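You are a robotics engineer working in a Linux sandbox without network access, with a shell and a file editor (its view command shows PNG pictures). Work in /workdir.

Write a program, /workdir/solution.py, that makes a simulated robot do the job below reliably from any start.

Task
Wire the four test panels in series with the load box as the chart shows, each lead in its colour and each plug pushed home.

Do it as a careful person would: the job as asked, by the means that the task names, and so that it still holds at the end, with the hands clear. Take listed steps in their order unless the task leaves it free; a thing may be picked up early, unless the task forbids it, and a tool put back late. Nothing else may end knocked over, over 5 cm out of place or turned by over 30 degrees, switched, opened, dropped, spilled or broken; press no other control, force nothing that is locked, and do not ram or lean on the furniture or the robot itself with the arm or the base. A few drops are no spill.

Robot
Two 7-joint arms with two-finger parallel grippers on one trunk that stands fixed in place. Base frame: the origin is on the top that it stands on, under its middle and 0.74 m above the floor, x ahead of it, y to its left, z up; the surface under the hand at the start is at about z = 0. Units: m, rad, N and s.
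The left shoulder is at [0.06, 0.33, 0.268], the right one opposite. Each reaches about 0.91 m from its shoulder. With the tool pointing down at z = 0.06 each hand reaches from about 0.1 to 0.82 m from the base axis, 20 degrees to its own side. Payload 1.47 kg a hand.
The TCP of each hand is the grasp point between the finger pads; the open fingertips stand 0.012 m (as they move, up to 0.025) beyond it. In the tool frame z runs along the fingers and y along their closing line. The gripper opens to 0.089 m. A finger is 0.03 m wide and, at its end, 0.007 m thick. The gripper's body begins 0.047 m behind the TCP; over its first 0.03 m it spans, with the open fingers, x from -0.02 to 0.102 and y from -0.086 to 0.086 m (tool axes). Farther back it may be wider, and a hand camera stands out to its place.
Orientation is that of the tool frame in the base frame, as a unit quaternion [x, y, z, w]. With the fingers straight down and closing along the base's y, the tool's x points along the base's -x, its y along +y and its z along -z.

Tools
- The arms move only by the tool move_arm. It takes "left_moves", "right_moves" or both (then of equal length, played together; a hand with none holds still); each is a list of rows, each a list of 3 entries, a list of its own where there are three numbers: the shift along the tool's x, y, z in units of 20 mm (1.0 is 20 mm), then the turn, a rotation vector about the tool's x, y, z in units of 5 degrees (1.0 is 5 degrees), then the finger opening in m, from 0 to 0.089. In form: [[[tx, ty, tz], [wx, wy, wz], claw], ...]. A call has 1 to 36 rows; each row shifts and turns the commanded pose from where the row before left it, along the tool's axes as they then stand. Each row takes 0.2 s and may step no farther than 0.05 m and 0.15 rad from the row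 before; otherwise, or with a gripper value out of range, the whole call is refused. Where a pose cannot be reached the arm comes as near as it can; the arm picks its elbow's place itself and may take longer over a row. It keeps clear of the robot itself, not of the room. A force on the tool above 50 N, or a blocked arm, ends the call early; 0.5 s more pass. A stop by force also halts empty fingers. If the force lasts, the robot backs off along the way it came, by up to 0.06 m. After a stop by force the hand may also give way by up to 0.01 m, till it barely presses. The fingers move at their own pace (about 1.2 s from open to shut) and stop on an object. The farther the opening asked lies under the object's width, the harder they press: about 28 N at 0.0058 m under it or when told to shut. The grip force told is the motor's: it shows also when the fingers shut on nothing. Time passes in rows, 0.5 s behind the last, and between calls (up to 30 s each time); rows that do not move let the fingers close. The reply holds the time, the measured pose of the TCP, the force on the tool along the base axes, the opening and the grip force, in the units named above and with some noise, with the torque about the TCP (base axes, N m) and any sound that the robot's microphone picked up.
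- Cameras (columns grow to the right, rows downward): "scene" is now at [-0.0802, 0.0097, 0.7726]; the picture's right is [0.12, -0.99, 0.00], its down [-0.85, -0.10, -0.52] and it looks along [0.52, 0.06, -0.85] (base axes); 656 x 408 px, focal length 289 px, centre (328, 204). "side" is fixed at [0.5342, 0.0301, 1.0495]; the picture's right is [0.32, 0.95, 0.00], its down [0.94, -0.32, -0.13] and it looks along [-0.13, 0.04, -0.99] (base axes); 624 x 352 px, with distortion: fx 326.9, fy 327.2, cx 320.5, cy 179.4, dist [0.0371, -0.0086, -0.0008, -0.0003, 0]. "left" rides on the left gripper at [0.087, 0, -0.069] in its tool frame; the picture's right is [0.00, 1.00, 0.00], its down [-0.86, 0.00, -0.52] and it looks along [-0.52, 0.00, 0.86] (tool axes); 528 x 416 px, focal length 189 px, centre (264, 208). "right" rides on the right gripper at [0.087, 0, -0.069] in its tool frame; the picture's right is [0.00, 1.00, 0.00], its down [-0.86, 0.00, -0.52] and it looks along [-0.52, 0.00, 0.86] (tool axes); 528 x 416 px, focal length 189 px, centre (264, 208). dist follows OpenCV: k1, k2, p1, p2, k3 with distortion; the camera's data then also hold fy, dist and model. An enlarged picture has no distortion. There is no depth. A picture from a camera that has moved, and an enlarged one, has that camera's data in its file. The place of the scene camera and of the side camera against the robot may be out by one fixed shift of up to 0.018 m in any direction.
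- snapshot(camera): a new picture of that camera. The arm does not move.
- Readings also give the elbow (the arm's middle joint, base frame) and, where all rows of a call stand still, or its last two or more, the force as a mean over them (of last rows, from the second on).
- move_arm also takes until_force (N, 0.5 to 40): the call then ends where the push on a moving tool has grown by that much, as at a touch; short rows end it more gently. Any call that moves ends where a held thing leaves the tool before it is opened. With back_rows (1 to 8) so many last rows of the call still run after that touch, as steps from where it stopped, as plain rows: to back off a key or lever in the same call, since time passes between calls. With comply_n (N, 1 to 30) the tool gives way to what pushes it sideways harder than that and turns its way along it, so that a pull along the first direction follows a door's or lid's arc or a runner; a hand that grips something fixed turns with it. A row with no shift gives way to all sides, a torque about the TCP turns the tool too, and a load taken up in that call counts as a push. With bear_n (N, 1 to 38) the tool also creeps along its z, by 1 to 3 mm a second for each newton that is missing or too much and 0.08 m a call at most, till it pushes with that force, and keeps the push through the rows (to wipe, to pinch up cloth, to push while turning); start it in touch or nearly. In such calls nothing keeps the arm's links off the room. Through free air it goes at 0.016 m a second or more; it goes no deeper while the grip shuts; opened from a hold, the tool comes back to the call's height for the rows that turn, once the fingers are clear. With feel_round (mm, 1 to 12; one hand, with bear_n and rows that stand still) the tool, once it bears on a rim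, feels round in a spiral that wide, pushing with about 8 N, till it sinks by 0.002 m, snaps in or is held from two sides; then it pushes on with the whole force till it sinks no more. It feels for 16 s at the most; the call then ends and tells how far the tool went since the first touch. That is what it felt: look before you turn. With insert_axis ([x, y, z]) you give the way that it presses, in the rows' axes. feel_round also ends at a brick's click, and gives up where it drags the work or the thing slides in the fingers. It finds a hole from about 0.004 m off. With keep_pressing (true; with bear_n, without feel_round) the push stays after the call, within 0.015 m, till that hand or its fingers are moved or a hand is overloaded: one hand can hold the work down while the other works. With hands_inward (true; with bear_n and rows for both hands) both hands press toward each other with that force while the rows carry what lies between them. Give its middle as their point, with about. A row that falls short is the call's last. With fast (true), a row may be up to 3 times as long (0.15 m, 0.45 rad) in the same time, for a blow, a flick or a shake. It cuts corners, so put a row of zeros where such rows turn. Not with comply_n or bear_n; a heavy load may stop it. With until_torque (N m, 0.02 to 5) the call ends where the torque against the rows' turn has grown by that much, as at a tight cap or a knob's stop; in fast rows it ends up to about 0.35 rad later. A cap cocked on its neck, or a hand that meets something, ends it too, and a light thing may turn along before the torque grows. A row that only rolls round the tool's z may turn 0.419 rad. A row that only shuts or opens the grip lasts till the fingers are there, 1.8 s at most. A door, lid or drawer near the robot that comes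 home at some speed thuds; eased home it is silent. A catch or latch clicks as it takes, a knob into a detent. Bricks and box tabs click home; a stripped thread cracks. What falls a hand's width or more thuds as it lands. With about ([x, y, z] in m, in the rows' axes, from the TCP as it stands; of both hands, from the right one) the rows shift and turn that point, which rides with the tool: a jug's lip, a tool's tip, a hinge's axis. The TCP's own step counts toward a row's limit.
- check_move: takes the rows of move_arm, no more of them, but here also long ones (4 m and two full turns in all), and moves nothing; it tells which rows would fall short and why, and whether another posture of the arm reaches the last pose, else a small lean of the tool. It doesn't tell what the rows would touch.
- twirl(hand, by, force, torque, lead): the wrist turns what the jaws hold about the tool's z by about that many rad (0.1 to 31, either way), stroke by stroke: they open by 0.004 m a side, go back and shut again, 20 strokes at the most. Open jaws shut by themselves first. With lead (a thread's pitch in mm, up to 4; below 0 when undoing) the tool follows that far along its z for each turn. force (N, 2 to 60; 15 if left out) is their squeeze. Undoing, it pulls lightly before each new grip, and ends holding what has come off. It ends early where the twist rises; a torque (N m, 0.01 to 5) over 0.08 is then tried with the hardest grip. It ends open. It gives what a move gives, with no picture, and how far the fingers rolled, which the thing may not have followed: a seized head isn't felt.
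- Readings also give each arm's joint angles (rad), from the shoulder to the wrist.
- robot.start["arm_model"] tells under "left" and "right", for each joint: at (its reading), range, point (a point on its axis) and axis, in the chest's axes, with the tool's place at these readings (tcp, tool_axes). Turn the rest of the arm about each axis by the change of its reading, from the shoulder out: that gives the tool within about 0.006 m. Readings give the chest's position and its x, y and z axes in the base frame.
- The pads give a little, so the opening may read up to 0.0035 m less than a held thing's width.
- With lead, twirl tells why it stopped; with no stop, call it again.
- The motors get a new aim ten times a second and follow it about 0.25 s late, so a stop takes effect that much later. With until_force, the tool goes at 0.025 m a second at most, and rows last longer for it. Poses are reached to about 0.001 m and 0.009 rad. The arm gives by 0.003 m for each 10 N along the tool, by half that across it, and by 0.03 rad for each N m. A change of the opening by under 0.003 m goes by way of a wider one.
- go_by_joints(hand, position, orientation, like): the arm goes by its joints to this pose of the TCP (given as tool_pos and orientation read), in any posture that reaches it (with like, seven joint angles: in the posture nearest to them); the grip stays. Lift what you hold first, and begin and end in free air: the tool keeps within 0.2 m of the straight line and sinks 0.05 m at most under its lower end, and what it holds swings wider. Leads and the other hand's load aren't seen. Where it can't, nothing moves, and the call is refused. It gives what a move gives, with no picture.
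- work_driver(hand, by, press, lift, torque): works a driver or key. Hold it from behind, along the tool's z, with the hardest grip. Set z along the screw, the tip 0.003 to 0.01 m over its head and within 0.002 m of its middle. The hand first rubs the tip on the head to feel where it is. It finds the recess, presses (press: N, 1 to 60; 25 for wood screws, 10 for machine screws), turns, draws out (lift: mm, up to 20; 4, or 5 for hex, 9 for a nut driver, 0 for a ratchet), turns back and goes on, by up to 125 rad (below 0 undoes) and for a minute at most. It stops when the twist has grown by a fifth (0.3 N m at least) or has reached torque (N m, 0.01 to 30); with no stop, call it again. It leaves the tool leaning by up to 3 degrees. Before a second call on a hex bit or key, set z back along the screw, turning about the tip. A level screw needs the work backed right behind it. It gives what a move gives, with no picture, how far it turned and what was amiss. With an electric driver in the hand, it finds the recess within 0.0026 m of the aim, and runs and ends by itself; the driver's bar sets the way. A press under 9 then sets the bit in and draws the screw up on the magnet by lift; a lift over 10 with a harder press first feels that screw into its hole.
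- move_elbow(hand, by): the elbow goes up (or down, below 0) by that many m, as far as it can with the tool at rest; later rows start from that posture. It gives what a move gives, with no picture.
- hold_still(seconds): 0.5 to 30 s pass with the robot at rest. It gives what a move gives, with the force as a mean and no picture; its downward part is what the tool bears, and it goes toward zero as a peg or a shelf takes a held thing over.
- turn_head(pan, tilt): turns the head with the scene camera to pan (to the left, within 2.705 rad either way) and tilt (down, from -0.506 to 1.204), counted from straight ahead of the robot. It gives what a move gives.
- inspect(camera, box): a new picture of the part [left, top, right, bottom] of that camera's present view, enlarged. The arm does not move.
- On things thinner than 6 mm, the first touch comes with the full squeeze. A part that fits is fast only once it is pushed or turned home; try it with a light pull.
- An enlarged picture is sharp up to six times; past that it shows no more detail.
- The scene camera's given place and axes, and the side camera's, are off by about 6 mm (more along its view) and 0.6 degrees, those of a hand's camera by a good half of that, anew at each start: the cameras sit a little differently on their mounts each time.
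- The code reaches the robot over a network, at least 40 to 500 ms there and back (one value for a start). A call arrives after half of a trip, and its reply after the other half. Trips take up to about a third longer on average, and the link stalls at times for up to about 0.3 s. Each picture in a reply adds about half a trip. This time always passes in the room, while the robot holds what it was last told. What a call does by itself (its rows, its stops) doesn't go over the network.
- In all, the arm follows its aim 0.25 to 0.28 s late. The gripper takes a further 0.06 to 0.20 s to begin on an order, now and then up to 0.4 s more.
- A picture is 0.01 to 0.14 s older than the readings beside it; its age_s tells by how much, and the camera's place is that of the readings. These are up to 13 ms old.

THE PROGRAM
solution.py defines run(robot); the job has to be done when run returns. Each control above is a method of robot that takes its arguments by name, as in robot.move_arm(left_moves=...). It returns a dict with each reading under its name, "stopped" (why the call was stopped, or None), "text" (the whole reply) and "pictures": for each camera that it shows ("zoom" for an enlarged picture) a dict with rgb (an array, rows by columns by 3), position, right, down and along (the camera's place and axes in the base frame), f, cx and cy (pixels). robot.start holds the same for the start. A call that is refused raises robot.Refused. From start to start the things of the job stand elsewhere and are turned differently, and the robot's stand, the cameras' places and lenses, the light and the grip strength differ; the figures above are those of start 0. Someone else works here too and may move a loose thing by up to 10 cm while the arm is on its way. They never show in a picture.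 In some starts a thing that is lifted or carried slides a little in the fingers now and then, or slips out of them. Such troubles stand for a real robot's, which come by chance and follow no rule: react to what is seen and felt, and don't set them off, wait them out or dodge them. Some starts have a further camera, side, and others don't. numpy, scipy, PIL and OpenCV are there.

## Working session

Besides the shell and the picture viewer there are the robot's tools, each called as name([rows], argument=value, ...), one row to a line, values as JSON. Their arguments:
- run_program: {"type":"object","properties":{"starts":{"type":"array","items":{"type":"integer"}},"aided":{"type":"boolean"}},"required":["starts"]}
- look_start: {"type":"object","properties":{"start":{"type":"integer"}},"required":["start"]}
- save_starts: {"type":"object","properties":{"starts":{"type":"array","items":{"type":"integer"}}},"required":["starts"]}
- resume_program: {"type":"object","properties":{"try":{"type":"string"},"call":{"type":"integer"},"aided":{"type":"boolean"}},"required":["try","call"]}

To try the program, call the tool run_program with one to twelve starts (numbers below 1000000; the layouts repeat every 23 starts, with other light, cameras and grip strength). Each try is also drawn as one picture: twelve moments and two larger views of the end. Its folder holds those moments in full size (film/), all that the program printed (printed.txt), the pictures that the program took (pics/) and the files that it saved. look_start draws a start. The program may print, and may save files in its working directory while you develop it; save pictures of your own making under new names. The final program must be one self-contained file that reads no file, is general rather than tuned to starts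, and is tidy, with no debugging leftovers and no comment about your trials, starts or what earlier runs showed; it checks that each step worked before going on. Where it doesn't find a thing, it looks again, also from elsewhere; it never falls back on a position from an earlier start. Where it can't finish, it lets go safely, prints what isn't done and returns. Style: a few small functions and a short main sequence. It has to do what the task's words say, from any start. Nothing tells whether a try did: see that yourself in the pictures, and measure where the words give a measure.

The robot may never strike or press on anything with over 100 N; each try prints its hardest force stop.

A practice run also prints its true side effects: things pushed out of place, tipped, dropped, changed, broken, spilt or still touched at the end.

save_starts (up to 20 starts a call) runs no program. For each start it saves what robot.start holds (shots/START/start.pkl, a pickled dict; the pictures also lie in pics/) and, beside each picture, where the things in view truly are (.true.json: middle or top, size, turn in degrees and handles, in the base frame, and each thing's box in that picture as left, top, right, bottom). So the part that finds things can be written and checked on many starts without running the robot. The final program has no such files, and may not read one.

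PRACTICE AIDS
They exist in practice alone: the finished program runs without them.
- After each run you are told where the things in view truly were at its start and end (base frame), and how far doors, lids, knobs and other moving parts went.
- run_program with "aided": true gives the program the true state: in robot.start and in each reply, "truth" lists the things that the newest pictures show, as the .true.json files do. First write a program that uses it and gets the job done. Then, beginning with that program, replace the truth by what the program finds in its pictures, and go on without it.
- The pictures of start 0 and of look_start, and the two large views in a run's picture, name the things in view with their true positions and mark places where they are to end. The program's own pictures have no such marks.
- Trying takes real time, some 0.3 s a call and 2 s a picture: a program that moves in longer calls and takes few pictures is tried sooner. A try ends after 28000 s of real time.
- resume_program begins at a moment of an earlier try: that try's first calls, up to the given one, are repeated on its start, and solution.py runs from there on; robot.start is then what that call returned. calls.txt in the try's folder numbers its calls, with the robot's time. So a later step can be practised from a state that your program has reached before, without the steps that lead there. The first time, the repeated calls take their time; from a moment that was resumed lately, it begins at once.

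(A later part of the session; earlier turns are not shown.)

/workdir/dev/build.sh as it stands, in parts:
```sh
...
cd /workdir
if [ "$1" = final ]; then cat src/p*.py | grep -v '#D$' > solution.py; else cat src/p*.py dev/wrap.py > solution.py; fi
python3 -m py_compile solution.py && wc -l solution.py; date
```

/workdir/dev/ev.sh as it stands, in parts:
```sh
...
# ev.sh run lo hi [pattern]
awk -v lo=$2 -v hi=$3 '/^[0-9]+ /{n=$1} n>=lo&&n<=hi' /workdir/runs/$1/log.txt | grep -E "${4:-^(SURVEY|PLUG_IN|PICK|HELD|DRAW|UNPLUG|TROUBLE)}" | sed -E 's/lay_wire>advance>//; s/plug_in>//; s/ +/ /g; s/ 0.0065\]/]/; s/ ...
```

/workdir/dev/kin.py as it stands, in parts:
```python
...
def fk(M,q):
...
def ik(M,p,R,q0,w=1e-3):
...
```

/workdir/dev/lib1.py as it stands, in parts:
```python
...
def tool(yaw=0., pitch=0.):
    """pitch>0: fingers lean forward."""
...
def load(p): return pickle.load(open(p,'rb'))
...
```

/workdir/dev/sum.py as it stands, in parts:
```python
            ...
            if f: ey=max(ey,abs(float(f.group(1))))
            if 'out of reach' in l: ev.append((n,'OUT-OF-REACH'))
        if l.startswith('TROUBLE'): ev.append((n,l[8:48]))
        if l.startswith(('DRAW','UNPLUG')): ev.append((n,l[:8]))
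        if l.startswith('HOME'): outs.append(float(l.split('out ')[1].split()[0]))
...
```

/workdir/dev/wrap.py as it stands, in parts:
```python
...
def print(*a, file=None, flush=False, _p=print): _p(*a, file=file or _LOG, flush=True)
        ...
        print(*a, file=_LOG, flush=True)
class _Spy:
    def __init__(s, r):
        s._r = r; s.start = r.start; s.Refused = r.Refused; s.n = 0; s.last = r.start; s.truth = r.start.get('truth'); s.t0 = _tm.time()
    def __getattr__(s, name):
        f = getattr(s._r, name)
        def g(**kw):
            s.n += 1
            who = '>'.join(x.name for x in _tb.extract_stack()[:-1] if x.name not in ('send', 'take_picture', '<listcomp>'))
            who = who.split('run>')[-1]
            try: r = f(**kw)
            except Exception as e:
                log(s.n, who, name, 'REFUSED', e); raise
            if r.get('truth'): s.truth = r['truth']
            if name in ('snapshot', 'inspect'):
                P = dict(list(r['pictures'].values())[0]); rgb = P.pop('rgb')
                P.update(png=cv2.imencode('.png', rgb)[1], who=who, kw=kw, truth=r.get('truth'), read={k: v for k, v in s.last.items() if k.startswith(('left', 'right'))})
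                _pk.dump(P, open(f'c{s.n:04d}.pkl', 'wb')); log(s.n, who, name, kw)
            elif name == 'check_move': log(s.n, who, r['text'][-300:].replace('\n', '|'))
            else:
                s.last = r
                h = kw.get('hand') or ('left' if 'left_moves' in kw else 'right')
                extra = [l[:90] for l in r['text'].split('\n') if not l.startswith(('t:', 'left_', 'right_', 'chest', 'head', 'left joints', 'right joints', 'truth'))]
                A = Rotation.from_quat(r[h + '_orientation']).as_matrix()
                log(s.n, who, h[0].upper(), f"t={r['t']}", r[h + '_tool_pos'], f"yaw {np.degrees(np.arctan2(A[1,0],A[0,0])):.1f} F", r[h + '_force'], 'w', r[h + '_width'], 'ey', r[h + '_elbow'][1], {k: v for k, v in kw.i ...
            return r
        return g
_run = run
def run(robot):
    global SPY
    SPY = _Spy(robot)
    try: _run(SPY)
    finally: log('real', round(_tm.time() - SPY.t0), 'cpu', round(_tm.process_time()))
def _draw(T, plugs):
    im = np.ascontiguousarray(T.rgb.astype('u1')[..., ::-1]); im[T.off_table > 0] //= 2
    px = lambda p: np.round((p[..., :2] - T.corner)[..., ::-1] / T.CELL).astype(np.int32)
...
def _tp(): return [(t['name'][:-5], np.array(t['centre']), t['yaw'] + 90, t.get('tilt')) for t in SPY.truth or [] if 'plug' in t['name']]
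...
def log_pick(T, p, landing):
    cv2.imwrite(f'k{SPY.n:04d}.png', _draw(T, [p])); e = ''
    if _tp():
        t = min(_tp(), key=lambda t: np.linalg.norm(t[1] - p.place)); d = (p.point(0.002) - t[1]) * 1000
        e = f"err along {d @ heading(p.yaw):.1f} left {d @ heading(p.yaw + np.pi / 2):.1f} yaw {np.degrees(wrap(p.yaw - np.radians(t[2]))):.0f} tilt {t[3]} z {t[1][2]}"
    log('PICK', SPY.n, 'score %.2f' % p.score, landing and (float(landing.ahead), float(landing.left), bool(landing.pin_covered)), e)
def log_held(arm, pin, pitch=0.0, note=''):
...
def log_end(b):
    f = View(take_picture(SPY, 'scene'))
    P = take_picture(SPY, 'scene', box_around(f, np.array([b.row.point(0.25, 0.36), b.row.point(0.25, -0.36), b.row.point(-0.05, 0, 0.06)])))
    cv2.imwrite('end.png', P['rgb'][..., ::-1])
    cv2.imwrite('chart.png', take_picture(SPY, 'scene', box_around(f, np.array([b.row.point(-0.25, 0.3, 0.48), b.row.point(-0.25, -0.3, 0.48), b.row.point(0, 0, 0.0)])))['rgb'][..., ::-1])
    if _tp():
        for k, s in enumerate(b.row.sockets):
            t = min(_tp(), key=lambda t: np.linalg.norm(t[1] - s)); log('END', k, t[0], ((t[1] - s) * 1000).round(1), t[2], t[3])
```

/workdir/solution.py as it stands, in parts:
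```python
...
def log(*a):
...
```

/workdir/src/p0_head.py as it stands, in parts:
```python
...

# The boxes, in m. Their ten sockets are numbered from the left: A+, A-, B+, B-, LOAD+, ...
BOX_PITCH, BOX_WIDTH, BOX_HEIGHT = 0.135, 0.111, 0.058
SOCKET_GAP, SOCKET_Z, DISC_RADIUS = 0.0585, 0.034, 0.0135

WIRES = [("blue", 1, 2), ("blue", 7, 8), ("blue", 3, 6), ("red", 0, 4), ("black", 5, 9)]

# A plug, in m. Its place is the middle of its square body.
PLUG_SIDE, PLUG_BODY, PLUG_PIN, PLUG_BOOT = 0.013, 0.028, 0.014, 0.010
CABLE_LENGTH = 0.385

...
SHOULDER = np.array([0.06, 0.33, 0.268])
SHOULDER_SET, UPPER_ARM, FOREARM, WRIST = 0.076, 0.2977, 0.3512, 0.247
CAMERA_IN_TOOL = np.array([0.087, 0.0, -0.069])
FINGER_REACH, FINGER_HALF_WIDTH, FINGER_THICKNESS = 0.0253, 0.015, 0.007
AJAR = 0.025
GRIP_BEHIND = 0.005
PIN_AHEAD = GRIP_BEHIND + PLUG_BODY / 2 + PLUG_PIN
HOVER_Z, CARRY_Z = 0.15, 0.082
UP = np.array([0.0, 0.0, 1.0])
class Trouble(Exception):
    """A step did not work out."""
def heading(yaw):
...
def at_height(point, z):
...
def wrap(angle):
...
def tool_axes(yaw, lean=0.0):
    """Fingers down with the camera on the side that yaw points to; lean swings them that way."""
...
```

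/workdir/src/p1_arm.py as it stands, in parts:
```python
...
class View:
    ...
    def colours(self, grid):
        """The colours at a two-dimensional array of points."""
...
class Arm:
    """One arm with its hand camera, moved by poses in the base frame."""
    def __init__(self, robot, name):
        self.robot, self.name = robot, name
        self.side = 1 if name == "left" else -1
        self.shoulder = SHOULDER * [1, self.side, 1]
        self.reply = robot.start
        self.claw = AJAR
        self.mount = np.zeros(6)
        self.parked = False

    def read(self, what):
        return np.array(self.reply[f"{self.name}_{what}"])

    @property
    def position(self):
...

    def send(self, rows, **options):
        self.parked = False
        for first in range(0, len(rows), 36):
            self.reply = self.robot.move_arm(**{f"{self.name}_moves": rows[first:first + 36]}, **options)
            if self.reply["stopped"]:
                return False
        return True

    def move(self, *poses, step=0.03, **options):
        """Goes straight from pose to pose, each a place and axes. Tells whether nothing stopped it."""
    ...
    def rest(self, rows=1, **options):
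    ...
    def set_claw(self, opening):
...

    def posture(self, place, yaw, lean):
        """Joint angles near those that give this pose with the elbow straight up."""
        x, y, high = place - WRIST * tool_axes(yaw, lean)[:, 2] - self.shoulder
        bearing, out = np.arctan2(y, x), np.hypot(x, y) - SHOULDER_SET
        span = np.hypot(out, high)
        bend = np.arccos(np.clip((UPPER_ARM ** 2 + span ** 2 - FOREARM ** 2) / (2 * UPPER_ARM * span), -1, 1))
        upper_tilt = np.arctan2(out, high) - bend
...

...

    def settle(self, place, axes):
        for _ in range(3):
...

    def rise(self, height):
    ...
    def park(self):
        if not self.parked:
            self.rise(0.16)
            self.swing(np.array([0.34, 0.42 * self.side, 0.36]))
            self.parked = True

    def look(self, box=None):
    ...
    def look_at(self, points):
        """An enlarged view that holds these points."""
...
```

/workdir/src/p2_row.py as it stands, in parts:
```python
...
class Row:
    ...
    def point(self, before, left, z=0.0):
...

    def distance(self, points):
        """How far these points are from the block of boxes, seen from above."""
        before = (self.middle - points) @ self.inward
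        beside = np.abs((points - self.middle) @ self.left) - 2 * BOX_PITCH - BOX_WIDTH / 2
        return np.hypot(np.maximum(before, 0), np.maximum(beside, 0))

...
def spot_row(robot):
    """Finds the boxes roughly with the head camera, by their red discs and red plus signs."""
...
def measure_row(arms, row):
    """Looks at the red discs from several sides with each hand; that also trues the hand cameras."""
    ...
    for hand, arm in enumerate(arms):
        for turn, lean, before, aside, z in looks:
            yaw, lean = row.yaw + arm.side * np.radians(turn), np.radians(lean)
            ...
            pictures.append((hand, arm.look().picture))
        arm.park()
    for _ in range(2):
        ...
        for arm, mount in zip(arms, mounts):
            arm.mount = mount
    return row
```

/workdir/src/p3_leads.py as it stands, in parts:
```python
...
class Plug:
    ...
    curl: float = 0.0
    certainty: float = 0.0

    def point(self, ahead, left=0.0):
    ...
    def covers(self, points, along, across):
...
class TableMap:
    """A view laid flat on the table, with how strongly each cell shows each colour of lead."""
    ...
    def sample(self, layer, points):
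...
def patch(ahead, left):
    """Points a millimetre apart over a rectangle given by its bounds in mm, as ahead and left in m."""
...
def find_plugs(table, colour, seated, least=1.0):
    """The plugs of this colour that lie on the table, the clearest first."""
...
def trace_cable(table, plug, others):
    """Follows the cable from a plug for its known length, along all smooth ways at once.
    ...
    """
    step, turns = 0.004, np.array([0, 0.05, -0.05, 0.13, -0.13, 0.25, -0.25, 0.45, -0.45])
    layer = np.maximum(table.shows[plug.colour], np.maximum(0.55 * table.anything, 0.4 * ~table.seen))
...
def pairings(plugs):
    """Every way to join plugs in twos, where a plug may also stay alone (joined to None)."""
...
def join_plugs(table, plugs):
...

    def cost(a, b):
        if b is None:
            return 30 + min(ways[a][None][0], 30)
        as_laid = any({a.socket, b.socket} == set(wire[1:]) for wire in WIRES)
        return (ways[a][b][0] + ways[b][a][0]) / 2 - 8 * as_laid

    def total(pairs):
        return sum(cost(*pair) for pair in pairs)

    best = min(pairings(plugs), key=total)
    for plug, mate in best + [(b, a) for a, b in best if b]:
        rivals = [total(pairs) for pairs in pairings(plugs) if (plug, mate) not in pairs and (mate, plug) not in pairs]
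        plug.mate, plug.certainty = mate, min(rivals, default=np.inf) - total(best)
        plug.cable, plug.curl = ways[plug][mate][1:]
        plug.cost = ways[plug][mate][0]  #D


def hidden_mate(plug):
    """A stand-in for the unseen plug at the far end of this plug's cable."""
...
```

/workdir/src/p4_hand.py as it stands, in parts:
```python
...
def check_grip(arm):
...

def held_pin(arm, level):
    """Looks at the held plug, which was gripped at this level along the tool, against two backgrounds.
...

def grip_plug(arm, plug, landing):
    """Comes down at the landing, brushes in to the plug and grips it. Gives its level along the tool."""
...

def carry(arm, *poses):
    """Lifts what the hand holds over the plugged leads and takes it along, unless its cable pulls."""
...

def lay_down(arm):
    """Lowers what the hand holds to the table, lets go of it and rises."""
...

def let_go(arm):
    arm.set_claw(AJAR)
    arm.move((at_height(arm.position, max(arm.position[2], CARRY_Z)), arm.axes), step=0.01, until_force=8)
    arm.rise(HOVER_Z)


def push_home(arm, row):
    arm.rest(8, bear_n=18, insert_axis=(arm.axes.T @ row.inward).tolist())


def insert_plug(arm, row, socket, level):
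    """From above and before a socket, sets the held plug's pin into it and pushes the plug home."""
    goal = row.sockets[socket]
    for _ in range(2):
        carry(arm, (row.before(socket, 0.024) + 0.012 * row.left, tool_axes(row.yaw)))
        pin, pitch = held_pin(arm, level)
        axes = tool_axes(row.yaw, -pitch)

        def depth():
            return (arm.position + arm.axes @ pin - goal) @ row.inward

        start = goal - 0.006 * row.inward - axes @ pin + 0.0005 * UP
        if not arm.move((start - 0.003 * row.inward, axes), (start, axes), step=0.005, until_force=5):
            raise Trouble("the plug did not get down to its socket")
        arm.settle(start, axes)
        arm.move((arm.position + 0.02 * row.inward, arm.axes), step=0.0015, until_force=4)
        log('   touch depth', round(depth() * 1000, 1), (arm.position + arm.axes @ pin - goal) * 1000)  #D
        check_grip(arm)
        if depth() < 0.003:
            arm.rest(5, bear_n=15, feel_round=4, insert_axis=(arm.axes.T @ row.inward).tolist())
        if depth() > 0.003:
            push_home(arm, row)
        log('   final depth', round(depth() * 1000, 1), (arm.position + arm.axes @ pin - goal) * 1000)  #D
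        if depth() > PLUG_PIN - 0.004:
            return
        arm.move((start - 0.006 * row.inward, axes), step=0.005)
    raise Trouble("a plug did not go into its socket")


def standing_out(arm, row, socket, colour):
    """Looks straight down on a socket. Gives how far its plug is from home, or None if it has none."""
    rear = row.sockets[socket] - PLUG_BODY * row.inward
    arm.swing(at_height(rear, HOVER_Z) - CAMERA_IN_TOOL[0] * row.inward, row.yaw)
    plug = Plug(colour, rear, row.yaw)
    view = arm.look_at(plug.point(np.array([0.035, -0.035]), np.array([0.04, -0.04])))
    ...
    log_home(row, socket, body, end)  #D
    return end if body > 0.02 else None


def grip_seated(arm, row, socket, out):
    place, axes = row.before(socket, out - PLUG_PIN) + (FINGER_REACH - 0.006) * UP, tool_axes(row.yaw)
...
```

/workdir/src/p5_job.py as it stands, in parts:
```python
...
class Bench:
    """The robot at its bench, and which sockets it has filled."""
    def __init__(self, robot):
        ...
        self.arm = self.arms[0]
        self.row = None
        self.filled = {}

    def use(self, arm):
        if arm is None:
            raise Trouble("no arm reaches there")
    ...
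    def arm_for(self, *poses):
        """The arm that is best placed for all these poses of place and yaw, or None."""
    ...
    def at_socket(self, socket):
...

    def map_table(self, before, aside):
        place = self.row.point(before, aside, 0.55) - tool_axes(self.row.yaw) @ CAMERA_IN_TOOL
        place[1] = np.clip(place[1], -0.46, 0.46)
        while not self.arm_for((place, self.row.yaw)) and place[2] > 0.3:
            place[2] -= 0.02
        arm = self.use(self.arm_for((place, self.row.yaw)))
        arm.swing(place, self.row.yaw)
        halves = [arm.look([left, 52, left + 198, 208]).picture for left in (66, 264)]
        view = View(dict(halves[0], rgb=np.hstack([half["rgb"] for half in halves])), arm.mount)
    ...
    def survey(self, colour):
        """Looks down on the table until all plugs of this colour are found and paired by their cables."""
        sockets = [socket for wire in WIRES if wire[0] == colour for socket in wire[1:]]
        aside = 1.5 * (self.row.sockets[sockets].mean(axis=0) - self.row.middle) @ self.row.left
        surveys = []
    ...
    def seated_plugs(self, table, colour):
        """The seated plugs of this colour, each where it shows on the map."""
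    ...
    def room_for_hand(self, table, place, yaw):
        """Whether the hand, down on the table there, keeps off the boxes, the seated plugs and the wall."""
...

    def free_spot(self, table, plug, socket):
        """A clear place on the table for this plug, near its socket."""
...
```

```bash
cd /workdir && for s in 11 7; do grep -E ' L t=.* ey 0\.(3[7-9]|4)' runs/010_start$s/log.txt | sed -E 's/lay_wire>advance>//; s/ +/ /g' | cut -c1-140 | head -14; echo; done; cat > tmp/sw.py <<'E'
exec(open('/workdir/dev/off.py').read())
from kin import fk,ik
class F: pass
for s in sorted(map(int,os.listdir('/workdir/shots'))):
    st=pickle.load(open(f'/workdir/shots/{s}/start.pkl','rb')); r=F(); r.start=st; o=[]
    for h in ('left','right'):
        a=Arm(r,h); M=st['arm_model'][h]; q0=np.array(st[h+'_joint angles'])
        P=np.array([0.34,float(sys.argv[1])*a.side,float(sys.argv[2])]); q1,e=ik(M,P,tool_axes(0),np.array(a.posture(P,0,0)))
        T=[fk(M,q0+(q1-q0)*t) for t in np.linspace(0,1,21)]
        p=np.array([t[0] for t in T]); J=np.array([t[2] for t in T])
        o.append(f"{a.position.round(2)} y{(a.side*p[:,1]).max():.2f} x{p[:,0].max():.2f} z{p[:,2].min():.2f} jy{(a.side*J[0,:,1]).max():.2f}>{(a.side*J[:,:,1]).max():.2f}")
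    print(s,*o)
E
python3 tmp/sw.py 0.33 0.5
```

```text
8 measure_row>swing L t=18.7 [0.3151, 0.1238, 0.2107] yaw 88.9 F [-0.2, -0.1, 0.6] w 0.025 ey 0.3784 
14 measure_row>swing L t=29.4 [0.3551, 0.0909, 0.1465] yaw -91.2 F [0.7, 0.3, -0.7] w 0.025 ey 0.3793 
230 plug_in>pick>swing L t=522.9 [0.31, 0.1263, 0.3397] yaw 17.5 F [-0.5, 0.2, -0.1] w 0.0248 ey 0.3878 ['the left forearm leant on somethin
261 plug_in>pick>swing L t=595.8 [0.3111, 0.1253, 0.3326] yaw 25.0 F [-0.3, 0.3, -0.2] w 0.0254 ey 0.3859 ['the left forearm leant on someth
265 plug_in>pick>swing L t=604.0 [0.3174, 0.1296, 0.3517] yaw 23.3 F [-1.1, 0.3, -0.2] w 0.0254 ey 0.3857 ['the left forearm leant on someth
295 plug_in>pick>swing L t=671.8 [0.3107, 0.1233, 0.3148] yaw 40.5 F [-0.8, 0.0, -0.6] w 0.0249 ey 0.3881 ['the left forearm leant on someth
299 plug_in>pick>swing L t=681.6 [0.3096, 0.1225, 0.3116] yaw 40.8 F [-0.9, 0.0, -0.5] w 0.0249 ey 0.3873 ['the left forearm leant on someth
447 plug_in>pick>swing L t=1025.3 [0.313, 0.1248, 0.3164] yaw 31.2 F [-0.3, -0.5, 0.2] w 0.0247 ey 0.3876 ['the left forearm leant on someth
451 plug_in>pick>swing L t=1033.5 [0.3115, 0.1234, 0.3134] yaw 32.0 F [-0.8, 0.6, 0.4] w 0.0247 ey 0.3853 ['the left forearm leant on someth
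482 plug_in>pick>swing L t=1106.1 [0.309, 0.122, 0.2991] yaw 37.6 F [-0.6, -1.0, -0.8] w 0.0247 ey 0.389 ['the left forearm leant on somethi
486 plug_in>pick>swing L t=1115.9 [0.3103, 0.1221, 0.3007] yaw 37.0 F [0.6, -0.8, -0.2] w 0.0247 ey 0.3753 ['the left forearm leant on somet
516 plug_in>pick>swing L t=1187.6 [0.3104, 0.1228, 0.3021] yaw 36.7 F [-0.3, -0.3, -0.8] w 0.0246 ey 0.3875 ['the left forearm leant on some
520 plug_in>pick>swing L t=1195.5 [0.3084, 0.1221, 0.2958] yaw 37.9 F [0.4, 0.2, 0.4] w 0.0246 ey 0.3892 ['the left forearm leant on somethi
626 plug_in>pick>swing L t=1448.6 [0.3103, 0.1222, 0.3006] yaw 37.5 F [0.5, 0.2, -0.1] w 0.0248 ey 0.3908 ['the left forearm leant on someth

8 measure_row>swing L t=16.7 [0.2964, 0.1696, 0.2107] yaw 90.9 F [0.1, -0.3, -0.5] w 0.0246 ey 0.3965 
14 measure_row>swing L t=26.2 [0.3373, 0.1388, 0.1471] yaw -89.1 F [-0.9, 0.0, 0.6] w 0.0246 ey 0.4038 
400 plug_in>draw_out>swing L t=894.2 [0.2678, 0.2183, 0.1493] yaw -33.0 F [0.1, 0.7, 0.4] w 0.0248 ey 0.412 
401 plug_in>draw_out>move L t=895.7 [0.267, 0.2179, 0.0826] yaw -32.9 F [0.8, 1.0, 0.3] w 0.0248 ey 0.3848 
408 plug_in>draw_out>put_aside>lay_down>let_go>rise>move L t=915.0 [0.2571, 0.1565, 0.1503] yaw 0.1 F [0.1, 0.1, 0.7] w 0.0244 ey 0.3908 
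409 survey>map_table>swing L t=917.2 [0.3201, 0.1942, 0.4812] yaw 0.0 F [-0.9, 0.3, 0.5] w 0.0244 ey 0.3721 
434 survey>map_table>swing L t=974.3 [0.3208, 0.1932, 0.4811] yaw 0.1 F [0.2, -0.1, 0.1] w 0.0249 ey 0.3702 
1238 survey>map_table>swing L t=2858.9 [0.32, 0.1938, 0.481] yaw 0.0 F [-0.4, -0.5, 1.2] w 0.025 ey 0.3704 

0 [0.52 0.39 0.28] y0.40 x0.52 z0.21 jy0.39>0.44 [ 0.38 -0.09  0.35] y0.33 x0.40 z0.35 jy0.38>0.38
1 [0.37 0.28 0.32] y0.34 x0.37 z0.32 jy0.56>0.56 [ 0.38 -0.08  0.33] y0.33 x0.40 z0.33 jy0.38>0.38
2 [0.37 0.12 0.34] y0.33 x0.39 z0.34 jy0.39>0.39 [ 0.35 -0.17  0.35] y0.33 x0.37 z0.35 jy0.47>0.47
3 [0.37 0.13 0.32] y0.33 x0.39 z0.32 jy0.43>0.43 [ 0.41 -0.21  0.27] y0.33 x0.41 z0.27 jy0.49>0.49
4 [0.4  0.23 0.33] y0.33 x0.40 z0.33 jy0.52>0.52 [ 0.38 -0.11  0.32] y0.33 x0.40 z0.32 jy0.40>0.40
5 [0.36 0.15 0.34] y0.33 x0.38 z0.34 jy0.44>0.44 [ 0.36 -0.16  0.37] y0.33 x0.37 z0.37 jy0.46>0.46
6 [0.43 0.17 0.3 ] y0.33 x0.43 z0.30 jy0.38>0.38 [ 0.37 -0.13  0.35] y0.33 x0.39 z0.35 jy0.43>0.43
7 [0.38 0.09 0.37] y0.33 x0.39 z0.37 jy0.39>0.39 [ 0.39 -0.24  0.29] y0.34 x0.40 z0.29 jy0.52>0.52
8 [0.35 0.18 0.34] y0.33 x0.36 z0.34 jy0.45>0.45 [ 0.37 -0.12  0.36] y0.33 x0.39 z0.36 jy0.42>0.42
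9 [0.37 0.12 0.38] y0.33 x0.39 z0.38 jy0.42>0.42 [ 0.37 -0.14  0.36] y0.33 x0.38 z0.36 jy0.43>0.43
10 [0.39 0.36 0.28] y0.36 x0.39 z0.28 jy0.36>0.36 [ 0.46 -0.02  0.33] y0.33 x0.47 z0.33 jy0.33>0.34
11 [0.46 0.   0.36] y0.33 x0.47 z0.36 jy0.33>0.34 [ 0.37 -0.36  0.33] y0.36 x0.37 z0.33 jy0.36>0.36
12 [0.37 0.12 0.31] y0.33 x0.39 z0.31 jy0.43>0.43 [ 0.42 -0.2   0.29] y0.33 x0.42 z0.29 jy0.49>0.49
13 [0.37 0.11 0.37] y0.33 x0.39 z0.37 jy0.39>0.39 [ 0.36 -0.15  0.38] y0.33 x0.37 z0.38 jy0.44>0.44
14 [0.35 0.18 0.36] y0.33 x0.36 z0.36 jy0.47>0.47 [ 0.37 -0.14  0.35] y0.33 x0.38 z0.36 jy0.43>0.43
15 [0.36 0.15 0.32] y0.33 x0.38 z0.32 jy0.45>0.45 [ 0.35 -0.18  0.34] y0.33 x0.36 z0.34 jy0.47>0.47
16 [0.33 0.22 0.37] y0.33 x0.34 z0.37 jy0.48>0.48 [ 0.37 -0.13  0.37] y0.33 x0.38 z0.37 jy0.42>0.42
17 [ 0.46 -0.01  0.29] y0.33 x0.47 z0.29 jy0.33>0.34 [ 0.36 -0.28  0.38] y0.33 x0.36 z0.38 jy0.54>0.54
18 [0.44 0.16 0.29] y0.33 x0.44 z0.29 jy0.37>0.37 [ 0.36 -0.16  0.33] y0.33 x0.38 z0.33 jy0.45>0.45
19 [0.32 0.22 0.38] y0.33 x0.34 z0.38 jy0.50>0.50 [ 0.53 -0.09  0.28] y0.33 x0.53 z0.28 jy0.33>0.33
20 [0.44 0.14 0.29] y0.33 x0.44 z0.29 jy0.40>0.40 [ 0.37 -0.12  0.34] y0.33 x0.39 z0.34 jy0.43>0.43
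21 [0.38 0.11 0.33] y0.33 x0.39 z0.33 jy0.40>0.40 [ 0.39 -0.25  0.28] y0.34 x0.39 z0.28 jy0.52>0.52
22 [0.37 0.12 0.31] y0.33 x0.39 z0.31 jy0.41>0.41 [ 0.37 -0.13  0.35] y0.33 x0.38 z0.35 jy0.43>0.43
25 [0.36 0.14 0.34] y0.33 x0.38 z0.34 jy0.44>0.44 [ 0.36 -0.15  0.37] y0.33 x0.38 z0.37 jy0.44>0.44
34 [0.32 0.05 0.38] y0.33 x0.37 z0.38 jy0.39>0.39 [ 0.36 -0.29  0.32] y0.34 x0.36 z0.32 jy0.54>0.54
48 [0.44 0.13 0.27] y0.33 x0.45 z0.27 jy0.38>0.38 [ 0.4  -0.22  0.3 ] y0.33 x0.41 z0.30 jy0.50>0.50
57 [0.46 0.   0.36] y0.33 x0.47 z0.36 jy0.33>0.34 [ 0.37 -0.27  0.33] y0.34 x0.37 z0.32 jy0.53>0.53
```

```bash
cd /workdir && cp -r src tmp/src_010 && python3 - <<'E'
import re
def sub(f,a,b,n=1):
    s=open(f).read(); assert s.count(a)>=1,(f,a); open(f,'w').write(s.replace(a,b) if n==0 else s.replace(a,b,n))
def block(f,a,b,new):
    s=open(f).read(); i=s.index(a); j=s.index(b,i) if b else len(s); open(f,'w').write(s[:i]+new+s[j:])

# ---- head
f='src/p0_head.py'
sub(f,"SOCKET_GAP, SOCKET_Z, DISC_RADIUS = 0.0585, 0.034, 0.0135\n\nWIRES",
"SOCKET_GAP, SOCKET_Z, DISC_RADIUS = 0.0585, 0.034, 0.0135\nBENCH_HALF_WIDTH = 0.585\n\n# The chart, the inner loops first.\nWIRES")
sub(f,"# The boxes, in m. Their ten sockets are numbered from the left: A+, A-, B+, B-, LOAD+, ...",
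"# The boxes, which stand in the middle of their bench, in m. Their ten sockets are numbered from the left.")
sub(f,"CAMERA_IN_TOOL =","ELBOW_RADIUS, HAND_RADIUS = 0.112, 0.09\nCAMERA_IN_TOOL =")

# ---- arm
f='src/p1_arm.py'
sub(f,"        self.parked = False\n\n    def read","        self.parked = False\n        self.wall = np.inf\n        self.sounds = \"\"\n\n    def read")
sub(f,"""**options)
            if self.reply["stopped"]:
                return False""","""**options)
            self.sounds += "".join(line for line in self.reply["text"].splitlines() if line.startswith("heard"))
            if self.reply["stopped"]:
                return False""")
block(f,"    def posture(","    def settle(",'''    def links(self, place, yaw, lean):
        """With the elbow straight up: the arm's bearing, and how its upper arm and forearm tilt."""
        x, y, high = place - WRIST * tool_axes(yaw, lean)[:, 2] - self.shoulder
        out = np.hypot(x, y) - WRIST_SET
        span = np.hypot(out, high)
        bend = np.arccos(np.clip((UPPER_ARM ** 2 + span ** 2 - FOREARM ** 2) / (2 * UPPER_ARM * span), -1, 1))
        upper = np.arctan2(out, high) - bend
        return np.arctan2(y, x), upper, np.arctan2(out - UPPER_ARM * np.sin(upper), high - UPPER_ARM * np.cos(upper))

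    def swing(self, place, yaw=0.0, lean=0.0):
        """Takes the empty hand through free air and ends elbow up. Long ways are split, as they would bulge."""
        if np.linalg.norm((place - self.position)[:2]) > 0.45:
            self.swing((place + self.position) / 2)
        bearing, upper, fore = self.links(place, yaw, lean)
        second, fourth = upper - 0.1773, fore + 0.2225
        posture = [-self.side * bearing, second, 0, fourth - second, 0, np.pi - fourth, self.side * (yaw - bearing)]
        self.parked = False
        self.reply = self.robot.go_by_joints(
            hand=self.name, position=place.tolist(), like=[float(angle) for angle in posture],
            orientation=Rotation.from_matrix(tool_axes(yaw, lean)).as_quat().tolist())
        if self.reply["stopped"]:
            raise Trouble(f"the {self.name} arm was stopped on its way")

    def reaches(self, place, yaw, lean=0.0):
        """Whether the hand gets there and above it, clear of the wall and the other arm, and not wound up."""
        place = at_height(place, max(place[2], HOVER_Z))
        wrist = place - WRIST * tool_axes(yaw, lean)[:, 2]
        bearing, upper, fore = self.links(place, yaw, lean)
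        elbow = self.shoulder + UPPER_ARM * np.sin(upper) * heading(bearing)
        own, other = (np.linalg.norm((wrist - self.shoulder * [1, sign, 1])[:2]) for sign in (1, -1))
        return (own > 0.225 and fore - upper > 0.5 and abs(yaw - bearing) < 2.85
                and other > 0.27 and self.side * place[1] > 0.5 * place[2] - 0.355
                and max(self.side * elbow[1] + ELBOW_RADIUS, self.side * place[1] + HAND_RADIUS) < self.wall)

    def swing_camera(self, eye, yaw, lean=0.0):
        """Takes the camera to this place, or as little inward, ahead or below it as the arm needs."""
        place = eye - tool_axes(yaw, lean) @ CAMERA_IN_TOOL
        shifts = np.array(list(itertools.product(range(4), range(0, -12, -1), range(0, -4, -1)))) * 0.02
        for shift in sorted(shifts * [1, self.side, eye[2] > 0.4], key=np.linalg.norm):
            if self.reaches(place + shift, yaw, lean):
                return self.swing(place + shift, yaw, lean)
        raise Trouble(f"the {self.name} camera does not get to its view")

''')
sub(f,"self.swing(np.array([0.34, 0.42 * self.side, 0.36]))","self.swing(at_height(self.shoulder + [0.28, 0, 0], 0.5))")
sub('src/p0_head.py',"SHOULDER_SET, UPPER_ARM, FOREARM, WRIST = 0.076, 0.2977, 0.3512, 0.247","UPPER_ARM, FOREARM, WRIST_SET, WRIST = 0.2977, 0.3512, 0.076, 0.247")

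# ---- row
f='src/p2_row.py'
block(f,"        for turn, lean, before, aside, z in looks:","        arm.park()",'''        arm.wall = BENCH_HALF_WIDTH + arm.side * row.middle[1] - 0.01
        for turn, lean, before, aside, z in looks:
            try:
                arm.swing_camera(row.point(before, SOCKET_GAP / 2 + arm.side * aside, z),
                                 row.yaw + arm.side * np.radians(turn), np.radians(lean))
                pictures.append((hand, arm.look().picture))
            except (Trouble, arm.robot.Refused) as trouble:
                print(f"Leaving out one view of the sockets: {trouble}.")
                log('TROUBLE', trouble)  #D
''')
sub(f,"            arm.mount = mount\n","            arm.mount, arm.wall = mount, BENCH_HALF_WIDTH + arm.side * row.middle[1]\n")

# ---- leads
f='src/p3_leads.py'
sub(f,"    certainty: float = 0.0\n","")
block(f,"    def cost(a, b):","def hidden_mate",'''    def cost(a, b):
        if b is None:
            return 13
        as_laid = any({a.socket, b.socket} == set(wire[1:]) for wire in WIRES)
        return 8 * np.log((ways[a][b][0] + ways[b][a][0]) / 8) - 15 * as_laid

    best = min(pairings(plugs), key=lambda pairs: sum(cost(*pair) for pair in pairs))
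    for plug, mate in best + [(b, a) for a, b in best if b]:
        plug.mate = mate
        plug.cable, plug.curl = ways[plug][mate][1:]
        plug.cost = ways[plug][mate][0]  #D
        plug.certainty = min([sum(cost(*q) for q in pairs) for pairs in pairings(plugs) if (plug, mate) not in pairs and (mate, plug) not in pairs], default=99) - sum(cost(*q) for q in best)  #D


''')

# ---- hand
f='src/p4_hand.py'
block(f,"def held_pin(","def grip_plug(",'''def held_outline(arm, level):
    """Looks at the held plug against two backgrounds. Gives how far ahead its body and its pin seem to end."""
    ahead, aside = np.arange(0.014, 0.05, 0.0001), np.arange(-0.006, 0.00605, 0.0001)
    grid = np.stack(np.meshgrid(ahead, aside, level, indexing="ij"), axis=-1)[:, :, 0]
    edges = []
    for shift in (None, [0.012, 0.012, 0.0]):
        if shift:
            arm.move((arm.position + arm.axes @ shift, arm.axes), until_force=5)
        check_grip(arm)
        points = arm.position + grid @ arm.axes.T
        rgb = cv2.GaussianBlur(arm.look_at(points.reshape(-1, 3)).colours(points), (0, 0), 2)
        edges.append(np.linalg.norm(np.gradient(np.log(rgb + 15), axis=(0, 1)), axis=-1))
    across_pin, along_pin = np.min(edges, axis=0)
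    rims = np.min([across_pin[:220, np.abs(aside - middle) < 0.0007].mean(axis=1) for middle in (0.0034, -0.0034)], axis=0)
    front = np.flatnonzero((rims > 0.4 * rims.max()) & (rims == ndimage.maximum_filter1d(rims, 15)))[-1]
    stripes = np.log(along_pin[front:, np.abs(aside) < 0.0026].mean(axis=1) + 1e-6)
    plain, striped = np.percentile(stripes, 10), np.median(stripes[10:70])
    if striped - plain < 1.4:
        raise Trouble("the held plug's pin does not show")
    return ahead[front], ahead[front + np.argmax(np.cumsum(stripes - (plain + striped) / 2))]


def held_pin(arm, level):
    """Where the pin's tip is in tool axes and how far it points upward, for a plug gripped at this level."""
    def on_sight_line(ahead, down):
        eye_ahead, _, eye_down = CAMERA_IN_TOOL
        return eye_ahead + (ahead - eye_ahead) * (down - eye_down) / (level - eye_down)

    front, tip = held_outline(arm, level)
    pitches, rim = np.arange(-0.55, 0.35, 0.005), 0.41 * PLUG_SIDE
    face_down = level - PLUG_BODY * np.maximum(np.sin(pitches), 0)
    face_ahead = on_sight_line(front, face_down + rim * np.cos(pitches)) - rim * np.sin(pitches)
    tip_down = face_down - PLUG_PIN * np.sin(pitches)
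    best = np.argmin(np.abs(on_sight_line(tip, tip_down) - face_ahead - PLUG_PIN * np.cos(pitches)))
    pin = np.array([on_sight_line(tip, tip_down[best]), 0.0, tip_down[best]])
    log_held(arm, pin, pitches[best], 'level %.1f face %.1f' % (level * 1000, face_ahead[best] * 1000))  #D
    if not (-0.45 < pitches[best] < 0.21 and 0.015 < face_ahead[best] < 0.029):
        raise Trouble("the plug has shifted in the fingers")
    return pin, pitches[best]


''')
block(f,"def carry(","def lay_down(",'''def carry(arm, place, yaw):
    """Lifts what the hand holds over the plugged leads and takes it along. Gives way if its cable pulls."""
    lifted = at_height(arm.position, CARRY_Z)
    if not arm.move((lifted, arm.axes), (at_height(place, CARRY_Z), tool_axes(yaw)), step=0.02, until_force=5):
        arm.move((0.7 * arm.position + 0.3 * lifted, arm.axes), step=0.01)
        raise Trouble("a lead got caught or slipped out while it was carried")


''')
block(f,"def let_go(","def standing_out(",'''def let_go(arm):
    arm.set_claw(AJAR)
    back = arm.position - 0.007 * at_height(arm.axes[:, 0], 0) + 0.006 * UP
    arm.move((back, arm.axes), (at_height(back, max(back[2], CARRY_Z)), arm.axes), step=0.01, until_force=8)
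    arm.rise(HOVER_Z)


def push_home(arm, row, force):
    arm.rest(8, bear_n=force, insert_axis=(arm.axes.T @ row.inward).tolist())


def insert_plug(arm, row, socket, level):
    """From above and before a socket, sets the held plug's pin into it and pushes the plug on."""
    goal = row.sockets[socket]
    for _ in range(2):
        carry(arm, row.before(socket, 0.024) + 0.012 * row.left, row.yaw)
        pin, pitch = held_pin(arm, level)
        axes = tool_axes(row.yaw, -pitch)

        def depth():
            return (arm.position + arm.axes @ pin - goal) @ row.inward

        start = goal - 0.006 * row.inward - axes @ pin + 0.0005 * UP
        if not arm.move((start - 0.003 * row.inward, axes), (start, axes), step=0.005, until_force=5):
            raise Trouble("the plug did not get down to its socket")
        arm.settle(start, axes)
        arm.move((arm.position + 0.02 * row.inward, arm.axes), step=0.0015, until_force=4)
        log('   touch depth', round(depth() * 1000, 1), (arm.position + arm.axes @ pin - goal) * 1000)  #D
        check_grip(arm)
        if depth() < 0.003:
            arm.rest(5, bear_n=15, feel_round=5, insert_axis=(arm.axes.T @ row.inward).tolist())
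        if depth() > 0.003:
            push_home(arm, row, 18)
        log('   final depth', round(depth() * 1000, 1), (arm.position + arm.axes @ pin - goal) * 1000)  #D
        if "snap" in arm.sounds or depth() > 0.6 * PLUG_PIN:
            return
        arm.move((start - 0.012 * row.inward, axes), step=0.005)
    raise Trouble("a plug did not go into its socket")


''')
block(f,"def grip_seated(",None,'''def grip_seated(arm, row, socket):
    """Grips the plug in this socket by its rear. Tells whether there is one."""
    place, axes = row.before(socket, 0.005 - PLUG_PIN) + (FINGER_REACH - 0.006) * UP, tool_axes(row.yaw)
    arm.swing(at_height(place, HOVER_Z), row.yaw)
    arm.move((at_height(place, CARRY_Z), axes))
    arm.settle(at_height(place, CARRY_Z), axes)
    if not arm.move((place, axes), step=0.005, until_force=4):
        raise Trouble("the fingers met something on their way to a seated plug")
    arm.set_claw(0.0)
    return arm.read("width") > PLUG_SIDE - 0.003


''')
sub(f,"def standing_out(arm, row, socket, colour):\n    \"\"\"Looks straight down on a socket. Gives how far its plug is from home, or None if it has none.\"\"\"","def looks_home(arm, row, socket):\n    \"\"\"Looks straight down on a socket. Tells whether it has a plug whose body ends where it does when home.\"\"\"")
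sub(f,"    plug = Plug(colour, rear, row.yaw)","    plug = Plug(\"\", rear, row.yaw)")
sub(f,"    return end if body > 0.02 else None","    return body > 0.02 and end < 0.001")
E
sed -n '/^def looks_home/,/^def grip_seated/p' src/p4_hand.py | head -8
```

```text
def looks_home(arm, row, socket):
    """Looks straight down on a socket. Tells whether it has a plug whose body ends where it does when home."""
    rear = row.sockets[socket] - PLUG_BODY * row.inward
    arm.swing(at_height(rear, HOVER_Z) - CAMERA_IN_TOOL[0] * row.inward, row.yaw)
    plug = Plug("", rear, row.yaw)
    view = arm.look_at(plug.point(np.array([0.035, -0.035]), np.array([0.04, -0.04])))
    out, aside = np.arange(-0.02, 0.02, 0.0001), np.arange(-0.012, 0.01205, 0.0001)
    rgb = cv2.GaussianBlur(view.colours(plug.point(*np.meshgrid(-out, aside, indexing="ij"))), (0, 0), 2)
```

```bash
cd /workdir && python3 - <<'E'
def sub(f,a,b):
    s=open(f).read(); assert s.count(a)>=1,(f,a); open(f,'w').write(s.replace(a,b,1))
def block(f,a,b,new):
    s=open(f).read(); i=s.index(a); j=s.index(b,i) if b else len(s); open(f,'w').write(s[:i]+new+s[j:])
f='src/p5_job.py'
block(f,"    def map_table(","        halves =",'''    def map_table(self, before, aside):
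        eye = self.row.point(before, aside, 0.55)
        pose = eye - tool_axes(self.row.yaw) @ CAMERA_IN_TOOL, self.row.yaw
        arm = self.use(self.arm_for(pose) or self.arms[int(eye[1] < 0)])
        arm.swing_camera(eye, self.row.yaw)
''')
block(f,"    def free_spot(",None,'''    def free_spot(self, table, plug, socket, slack):
        """A clear place near its socket for a plug that is held so far along its cable."""
        others = cKDTree(np.vstack([table.grid[table.clutter(plug, plug.cable)], self.row.sockets])[:, :2])
        behind = min(slack, 0.08) * self.row.inward
        spots = [self.row.sockets[socket] - before * self.row.inward + aside * self.row.left - behind
                 for before in np.arange(0.08, 0.26, 0.01) for aside in np.arange(-0.3, 0.3, 0.01)]

        def merit(spot):
            stretch = np.linalg.norm(spot - plug.mate.place) + slack - 0.3 if plug.mate else 0
            return (min(others.query((spot + behind)[:2])[0], 0.045) - max(stretch, 0)
                    + 0.5 * min(np.linalg.norm(spot - plug.place) - slack, 0.04)
                    - 0.05 * np.linalg.norm(spot - self.row.sockets[socket])
                    + bool(self.arm_for((spot + behind, self.row.yaw), self.at_socket(socket))))

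        return max((spot for spot in spots if self.arm.reaches(spot, self.row.yaw)), default=self.arm.position, key=merit)

    def put_aside(self, table, plug, socket, slack=0.0):
        carry(self.arm, self.free_spot(table, plug, socket, slack), self.row.yaw)
        lay_down(self.arm)

    def pick(self, arm, plug):
        """Looks at a plug from close by and takes it. Gives its level along the tool."""
        self.use(arm).swing(at_height(plug.point(-GRIP_BEHIND), HOVER_Z), plug.yaw)
        view = arm.look_at(plug.point(np.array([0.075, 0.075, -0.09]), np.array([0.08, -0.08, 0.0])))
        table = TableMap(view, self.row, plug.place, np.array([0.12, 0.12]))
        near = [other for other in find_plugs(table, plug.colour, self.seated_plugs(table, plug.colour), least=0.85)
                if plug.covers(other.place, 0.025, 0.009) and abs(wrap(other.yaw - plug.yaw)) < 0.4]
        if not near:
            log_pick(table, plug, None)  #D
            raise Trouble(f"a {plug.colour} plug is no longer where it was seen")
        near[0].cable = trace_cable(table, near[0], [])[None][1]
        landing = self.landing(table, near[0])
        log_pick(table, near[0], landing)  #D
        if landing is None:
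            raise Trouble(f"there is no room to grip a {plug.colour} plug")
        return grip_plug(arm, near[0], landing)

    def draw_out(self, table, plug, socket, failures):
        """Takes a plug that cannot be gripped where it lies by its cable, and lays it in the clear."""
        indices = np.arange(4, len(plug.cable) - 15, 2)
        for index in np.roll(indices, -3 * failures):
            along = plug.cable[index - 3] - plug.cable[index + 3]
            grip = Plug(plug.colour, plug.cable[index], np.arctan2(along[1], along[0]))
            clutter = table.clutter(plug, plug.cable[max(index - 15, 0):index + 15])
            arm = self.arm_for((grip.place, grip.yaw))
            if (arm and self.room_for_hand(table, grip.place, grip.yaw)
                    and table.sample(table.shows[plug.colour], plug.cable[index - 3:index + 4]).min() > 0.4
                    and table.sample(clutter, grip.point(*patch((-18, 18), (-17, 17)))).sum() < 8):
                log('DRAW OUT', index, grip.place, grip.yaw)  #D
                grip_cable(self.use(arm), grip.place, grip.yaw)
                return self.put_aside(table, plug, socket, slack=0.025 + CABLE_STEP * index)
        raise Trouble(f"there is no room to grip a {plug.colour} lead")

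    def plug_in(self, table, plug, socket, failures):
        """Brings a loose plug into its socket, or else to a better place for the next attempt."""
        log('PLUG_IN', plug.colour, plug.place, round(np.degrees(plug.yaw)), '->', socket)  #D
        grip = plug.point(-GRIP_BEHIND), plug.yaw
        if failures % 4 == 3 or not plug.score or not self.arm_for(grip) or not self.landing(table, plug):
            return self.draw_out(table, plug, socket, failures)
        arm = self.arm_for(grip, self.at_socket(socket))
        level = self.pick(arm or self.arm_for(grip), plug)
        if arm is None:
            return self.put_aside(table, plug, socket)
        carry(arm, self.row.before(socket, np.clip(self.row.distance(arm.position) - PIN_AHEAD, 0.024, 0.08)), self.row.yaw)
        arm.sounds = ""
        try:
            insert_plug(arm, self.row, socket, level)
        except Trouble:
            check_grip(arm)
            self.put_aside(table, plug, socket)
            raise
        self.filled[socket] = plug.colour
        let_go(arm)
        if "snap" not in arm.sounds:
            self.see_home(socket)

    def see_home(self, socket):
        """Pushes the plug in this socket once more unless it looks home. Tells whether it is home."""
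        arm = self.use(self.arm_for(self.at_socket(socket)))
        if looks_home(arm, self.row, socket):
            return True
        arm.sounds = ""
        if grip_seated(arm, self.row, socket):
            push_home(arm, self.row, 22)
        else:
            del self.filled[socket]
        let_go(arm)
        return "snap" in arm.sounds

    def unplug(self, table, plug):
        log('UNPLUG', plug.socket)  #D
        arm = self.use(self.arm_for(self.at_socket(plug.socket)))
        grip_seated(arm, self.row, plug.socket)
        arm.move((arm.position - 0.025 * self.row.inward, arm.axes), step=0.002)
        del self.filled[plug.socket]
        check_grip(arm)
        self.put_aside(table, plug, plug.socket)

    def choose(self, wire, plugs, failures):
        """The plug to move next for this wire, and its socket. A lead's ends must not cross, or it twists."""
        colour, left, right = wire
        for plug in plugs:
            if plug.socket in (left, right):
                return plug.mate or hidden_mate(plug), left + right - plug.socket
        leads = [(plug, plug.mate or hidden_mate(plug)) for plug in plugs if plug.socket is None]
        leads = [sorted(lead, key=lambda plug: -plug.curl - 3 * self.row.aside(plug.place))
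                 for lead in leads if lead[1].socket is None]
        if not leads:
            raise Trouble(f"no free {colour} lead was found")
        lead = max(leads, key=lambda lead: self.row.side_of(wire) * self.row.aside(lead[0].place + lead[1].place))

        def bother(end):
            across = (self.row.before(wire[1 + end]) - lead[1 - end].place) * (-1) ** end
            return (20 * max(0.07 - across @ self.row.left, 0) + 2 * max(np.linalg.norm(across) - 0.22, 0)
                    + 2 * (not lead[end].score))

        end = sorted((0, 1), key=bother)[failures // 2 % 2]
        return lead[end], wire[1 + end]

    def make_way(self, wire, failures):
        """Moves a plug of this wire's lead away from where the inner loops go. Tells whether none had to."""
        side = self.row.side_of(wire)
        plugs = sorted(self.survey(wire[0])[1], key=lambda plug: side * self.row.aside(plug.place))
        outward = [side * self.row.aside(plug.place) for plug in plugs]
        if failures > 1 or not plugs or outward[0] > 0.27 or self.row.distance(plugs[0].place) > 0.25:
            return True
        plug, aside = (plugs[-1], 0.40) if outward[-1] < 0.37 else (plugs[0], 0.305)
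        log('MAKE WAY', plug.colour, np.round(outward, 3), aside)  #D
        spot = self.row.point(0.085, side * aside), self.row.yaw
        self.pick(self.arm_for((plug.place, plug.yaw), spot), plug)
        carry(self.arm, *spot)
        lay_down(self.arm)
        return False

    def lay_wire(self, wire, failures):
        """Takes the next step that this wire needs. Tells whether it needed none."""
        table, plugs = self.survey(wire[0])
        ends = [plug for plug in plugs if plug.socket in wire[1:]]
        astray = [end for end in ends if end.mate and end.mate not in ends
                  and (len(ends) == 2 or end.mate.socket is not None)]
        if astray:
            self.unplug(table, astray[-1])
        elif len(ends) < 2:
            self.plug_in(table, *self.choose(wire, plugs, failures), failures)
        return len(ends) == 2 and not astray

    def check_wire(self, wire, failures):
        """Tells whether one lead joins this wire's sockets with both plugs home, and else works on that."""
        return self.lay_wire(wire, failures) and all([self.see_home(socket) for socket in wire[1:]])

    def persist(self, step, wire, most=12):
        """Repeats a step until it finds nothing left to do. Tells whether that was so from the first."""
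        failures = 0
        for count in range(most):
            try:
                if step(wire, failures):
                    return count == 0
            except (Trouble, self.robot.Refused) as trouble:
                print(f"Trying again: {trouble}.")
                log('TROUBLE', trouble)  #D
                failures += 1
                self.free_hand()
        return False

    def free_hand(self):
        if self.arm.claw < AJAR:
            lay_down(self.arm)
        self.arm.rise(HOVER_Z)

    def clear_hands(self):
        self.free_hand()
        for arm in self.arms:
            arm.park()


def wire_up(bench):
    """Lays all leads, then goes over them until all are right. Gives the wires that were not seen to be."""
    bench.clear_hands()
    bench.row = measure_row(bench.arms, spot_row(bench.robot))
    for wire in WIRES[3:]:
        bench.persist(bench.make_way, wire, most=4)
    for wire in WIRES:
        bench.persist(bench.lay_wire, wire)
    for _ in range(3):
        doubtful = [wire for wire in WIRES if not bench.persist(bench.check_wire, wire, most=8)]
        if not doubtful:
            break
    return doubtful


def run(robot):
    bench, undone = Bench(robot), WIRES
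    try:
        undone = wire_up(bench)
    except (Trouble, robot.Refused) as trouble:
        print(f"Giving up: {trouble}.")
        log('TROUBLE FATAL', trouble)  #D
    try:
        bench.clear_hands()
    except (Trouble, robot.Refused) as trouble:
        print(f"The hands are not parked: {trouble}.")
    for colour, first, second in undone:
        print(f"Not done: the {colour} lead between sockets {first + 1} and {second + 1} from the left.")
    if not undone:
        print("All five leads are in and every plug is home.")
    log_end(bench)  #D


''')
sub(f,"        self.row = None\n        self.filled = {}\n","        self.row = None\n        self.filled = {}\n        for arm in self.arms:\n            arm.set_claw(AJAR)\n")
f='src/p2_row.py'
sub(f,"    def distance(self, points):",'''    def aside(self, points):
        return (points - self.middle) @ self.left

    def side_of(self, wire):
        return np.copysign(1, self.aside(self.sockets[list(wire[1:])]).sum())

    def distance(self, points):''')
sub(f,"np.abs((points - self.middle) @ self.left)","np.abs(self.aside(points))")
sub('src/p5_job.py',"1.5 * (self.row.sockets[sockets].mean(axis=0) - self.row.middle) @ self.row.left","1.5 * self.row.aside(self.row.sockets[sockets]).mean()")
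sub('src/p0_head.py',"CABLE_LENGTH = 0.385","CABLE_LENGTH, CABLE_STEP = 0.385, 0.004")
sub('src/p3_leads.py',"step, turns = 0.004, np.array","step, turns = CABLE_STEP, np.array")
sub('src/p4_hand.py',"def carry(",'''def grip_cable(arm, place, yaw):
    arm.swing(at_height(place, HOVER_Z), yaw)
    arm.claw = 0.016
    arm.move((at_height(place, CARRY_Z), tool_axes(yaw)))
    arm.settle(at_height(place, CARRY_Z), tool_axes(yaw))
    arm.move((at_height(place, FINGER_REACH + 0.0005), tool_axes(yaw)), step=0.004, until_force=4)
    arm.set_claw(0.0)
    if not 0.0007 < arm.read("width") < 0.006:
        raise Trouble("the fingers did not get hold of one cable")


def carry(''')
f='dev/wrap.py'
s=open(f).read()
a=s.index("    cv2.imwrite('chart.png'"); b=s.index("    if _tp():\n        for k, s in enumerate")
line=s[a:b]; s=s[:a]+s[b:]+line
s=s.replace("            s.n += 1\n","            s.n += 1\n            if s.n == BUDGET: raise _Budget()\n")
s=s.replace("class _Spy:","BUDGET = 750\nclass _Budget(BaseException): pass\nclass _Spy:")
s=s.replace("    try: _run(SPY)\n","    try: _run(SPY)\n    except _Budget: log('TROUBLE BUDGET')\n    except Exception: log('TROUBLE CRASH', _tb.format_exc()); raise\n")
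open(f,'w').write(s)
s=open('dev/sum.py').read().replace("('DRAW','UNPLUG')","('DRAW','UNPLUG','MAKE')").replace("            if 'out of reach'","            if 'leant' in l: ev.append((n,'LEANT'))\n            if 'thud' in l: ev.append((n,'THUD'))\n            if 'REFUSED' in l: ev.append((n,'REFUSED'))\n            if 'see_home>push_home' in l: ev.append((n,'REPUSH'))\n            if 'out of reach'")
open('dev/sum.py','w').write(s)
E
sed -i 's/SURVEY|PLUG_IN/SURVEY|MAKE|PLUG_IN/; s/s\/lay_wire>advance>\/\//s\/wire_up>persist>(lay_wire>)?\/\//' dev/ev.sh; cat dev/ev.sh
grep -h 'draw_out>set_claw' runs/010_*/log.txt | grep -o ' w [0-9.]*' | sort | uniq -c | sort -k3 -n | awk '{printf "%s×%s ",$3,$1}'; echo; dev/build.sh; python3 -m pyflakes solution.py 2>/dev/null | head
```

```text
#!/bin/bash
# ev.sh run lo hi [pattern]
awk -v lo=$2 -v hi=$3 '/^[0-9]+ /{n=$1} n>=lo&&n<=hi' /workdir/runs/$1/log.txt | grep -E "${4:-^(SURVEY|MAKE|PLUG_IN|PICK|HELD|DRAW|UNPLUG|TROUBLE)}" | sed -E 's/wire_up>persist>(lay_wire>)?//; s/plug_in>//; s/ +/ /g; s/ 0.0065\]/]/; s/extra \[\]//' | cut -c1-${5:-150}
0.0×6 0.0001×3 0.0002×3 0.0003×1 0.0007×1 0.0022×4 0.0023×1 0.0024×2 0.0025×5 0.0026×3 0.0027×6 0.0028×6 0.0029×8 0.003×2 0.0031×1 0.0032×1 0.0033×2 0.0034×1 0.0035×2 0.0036×2 0.0037×1 0.0038×2 
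1099 solution.py
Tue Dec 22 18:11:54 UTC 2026
```

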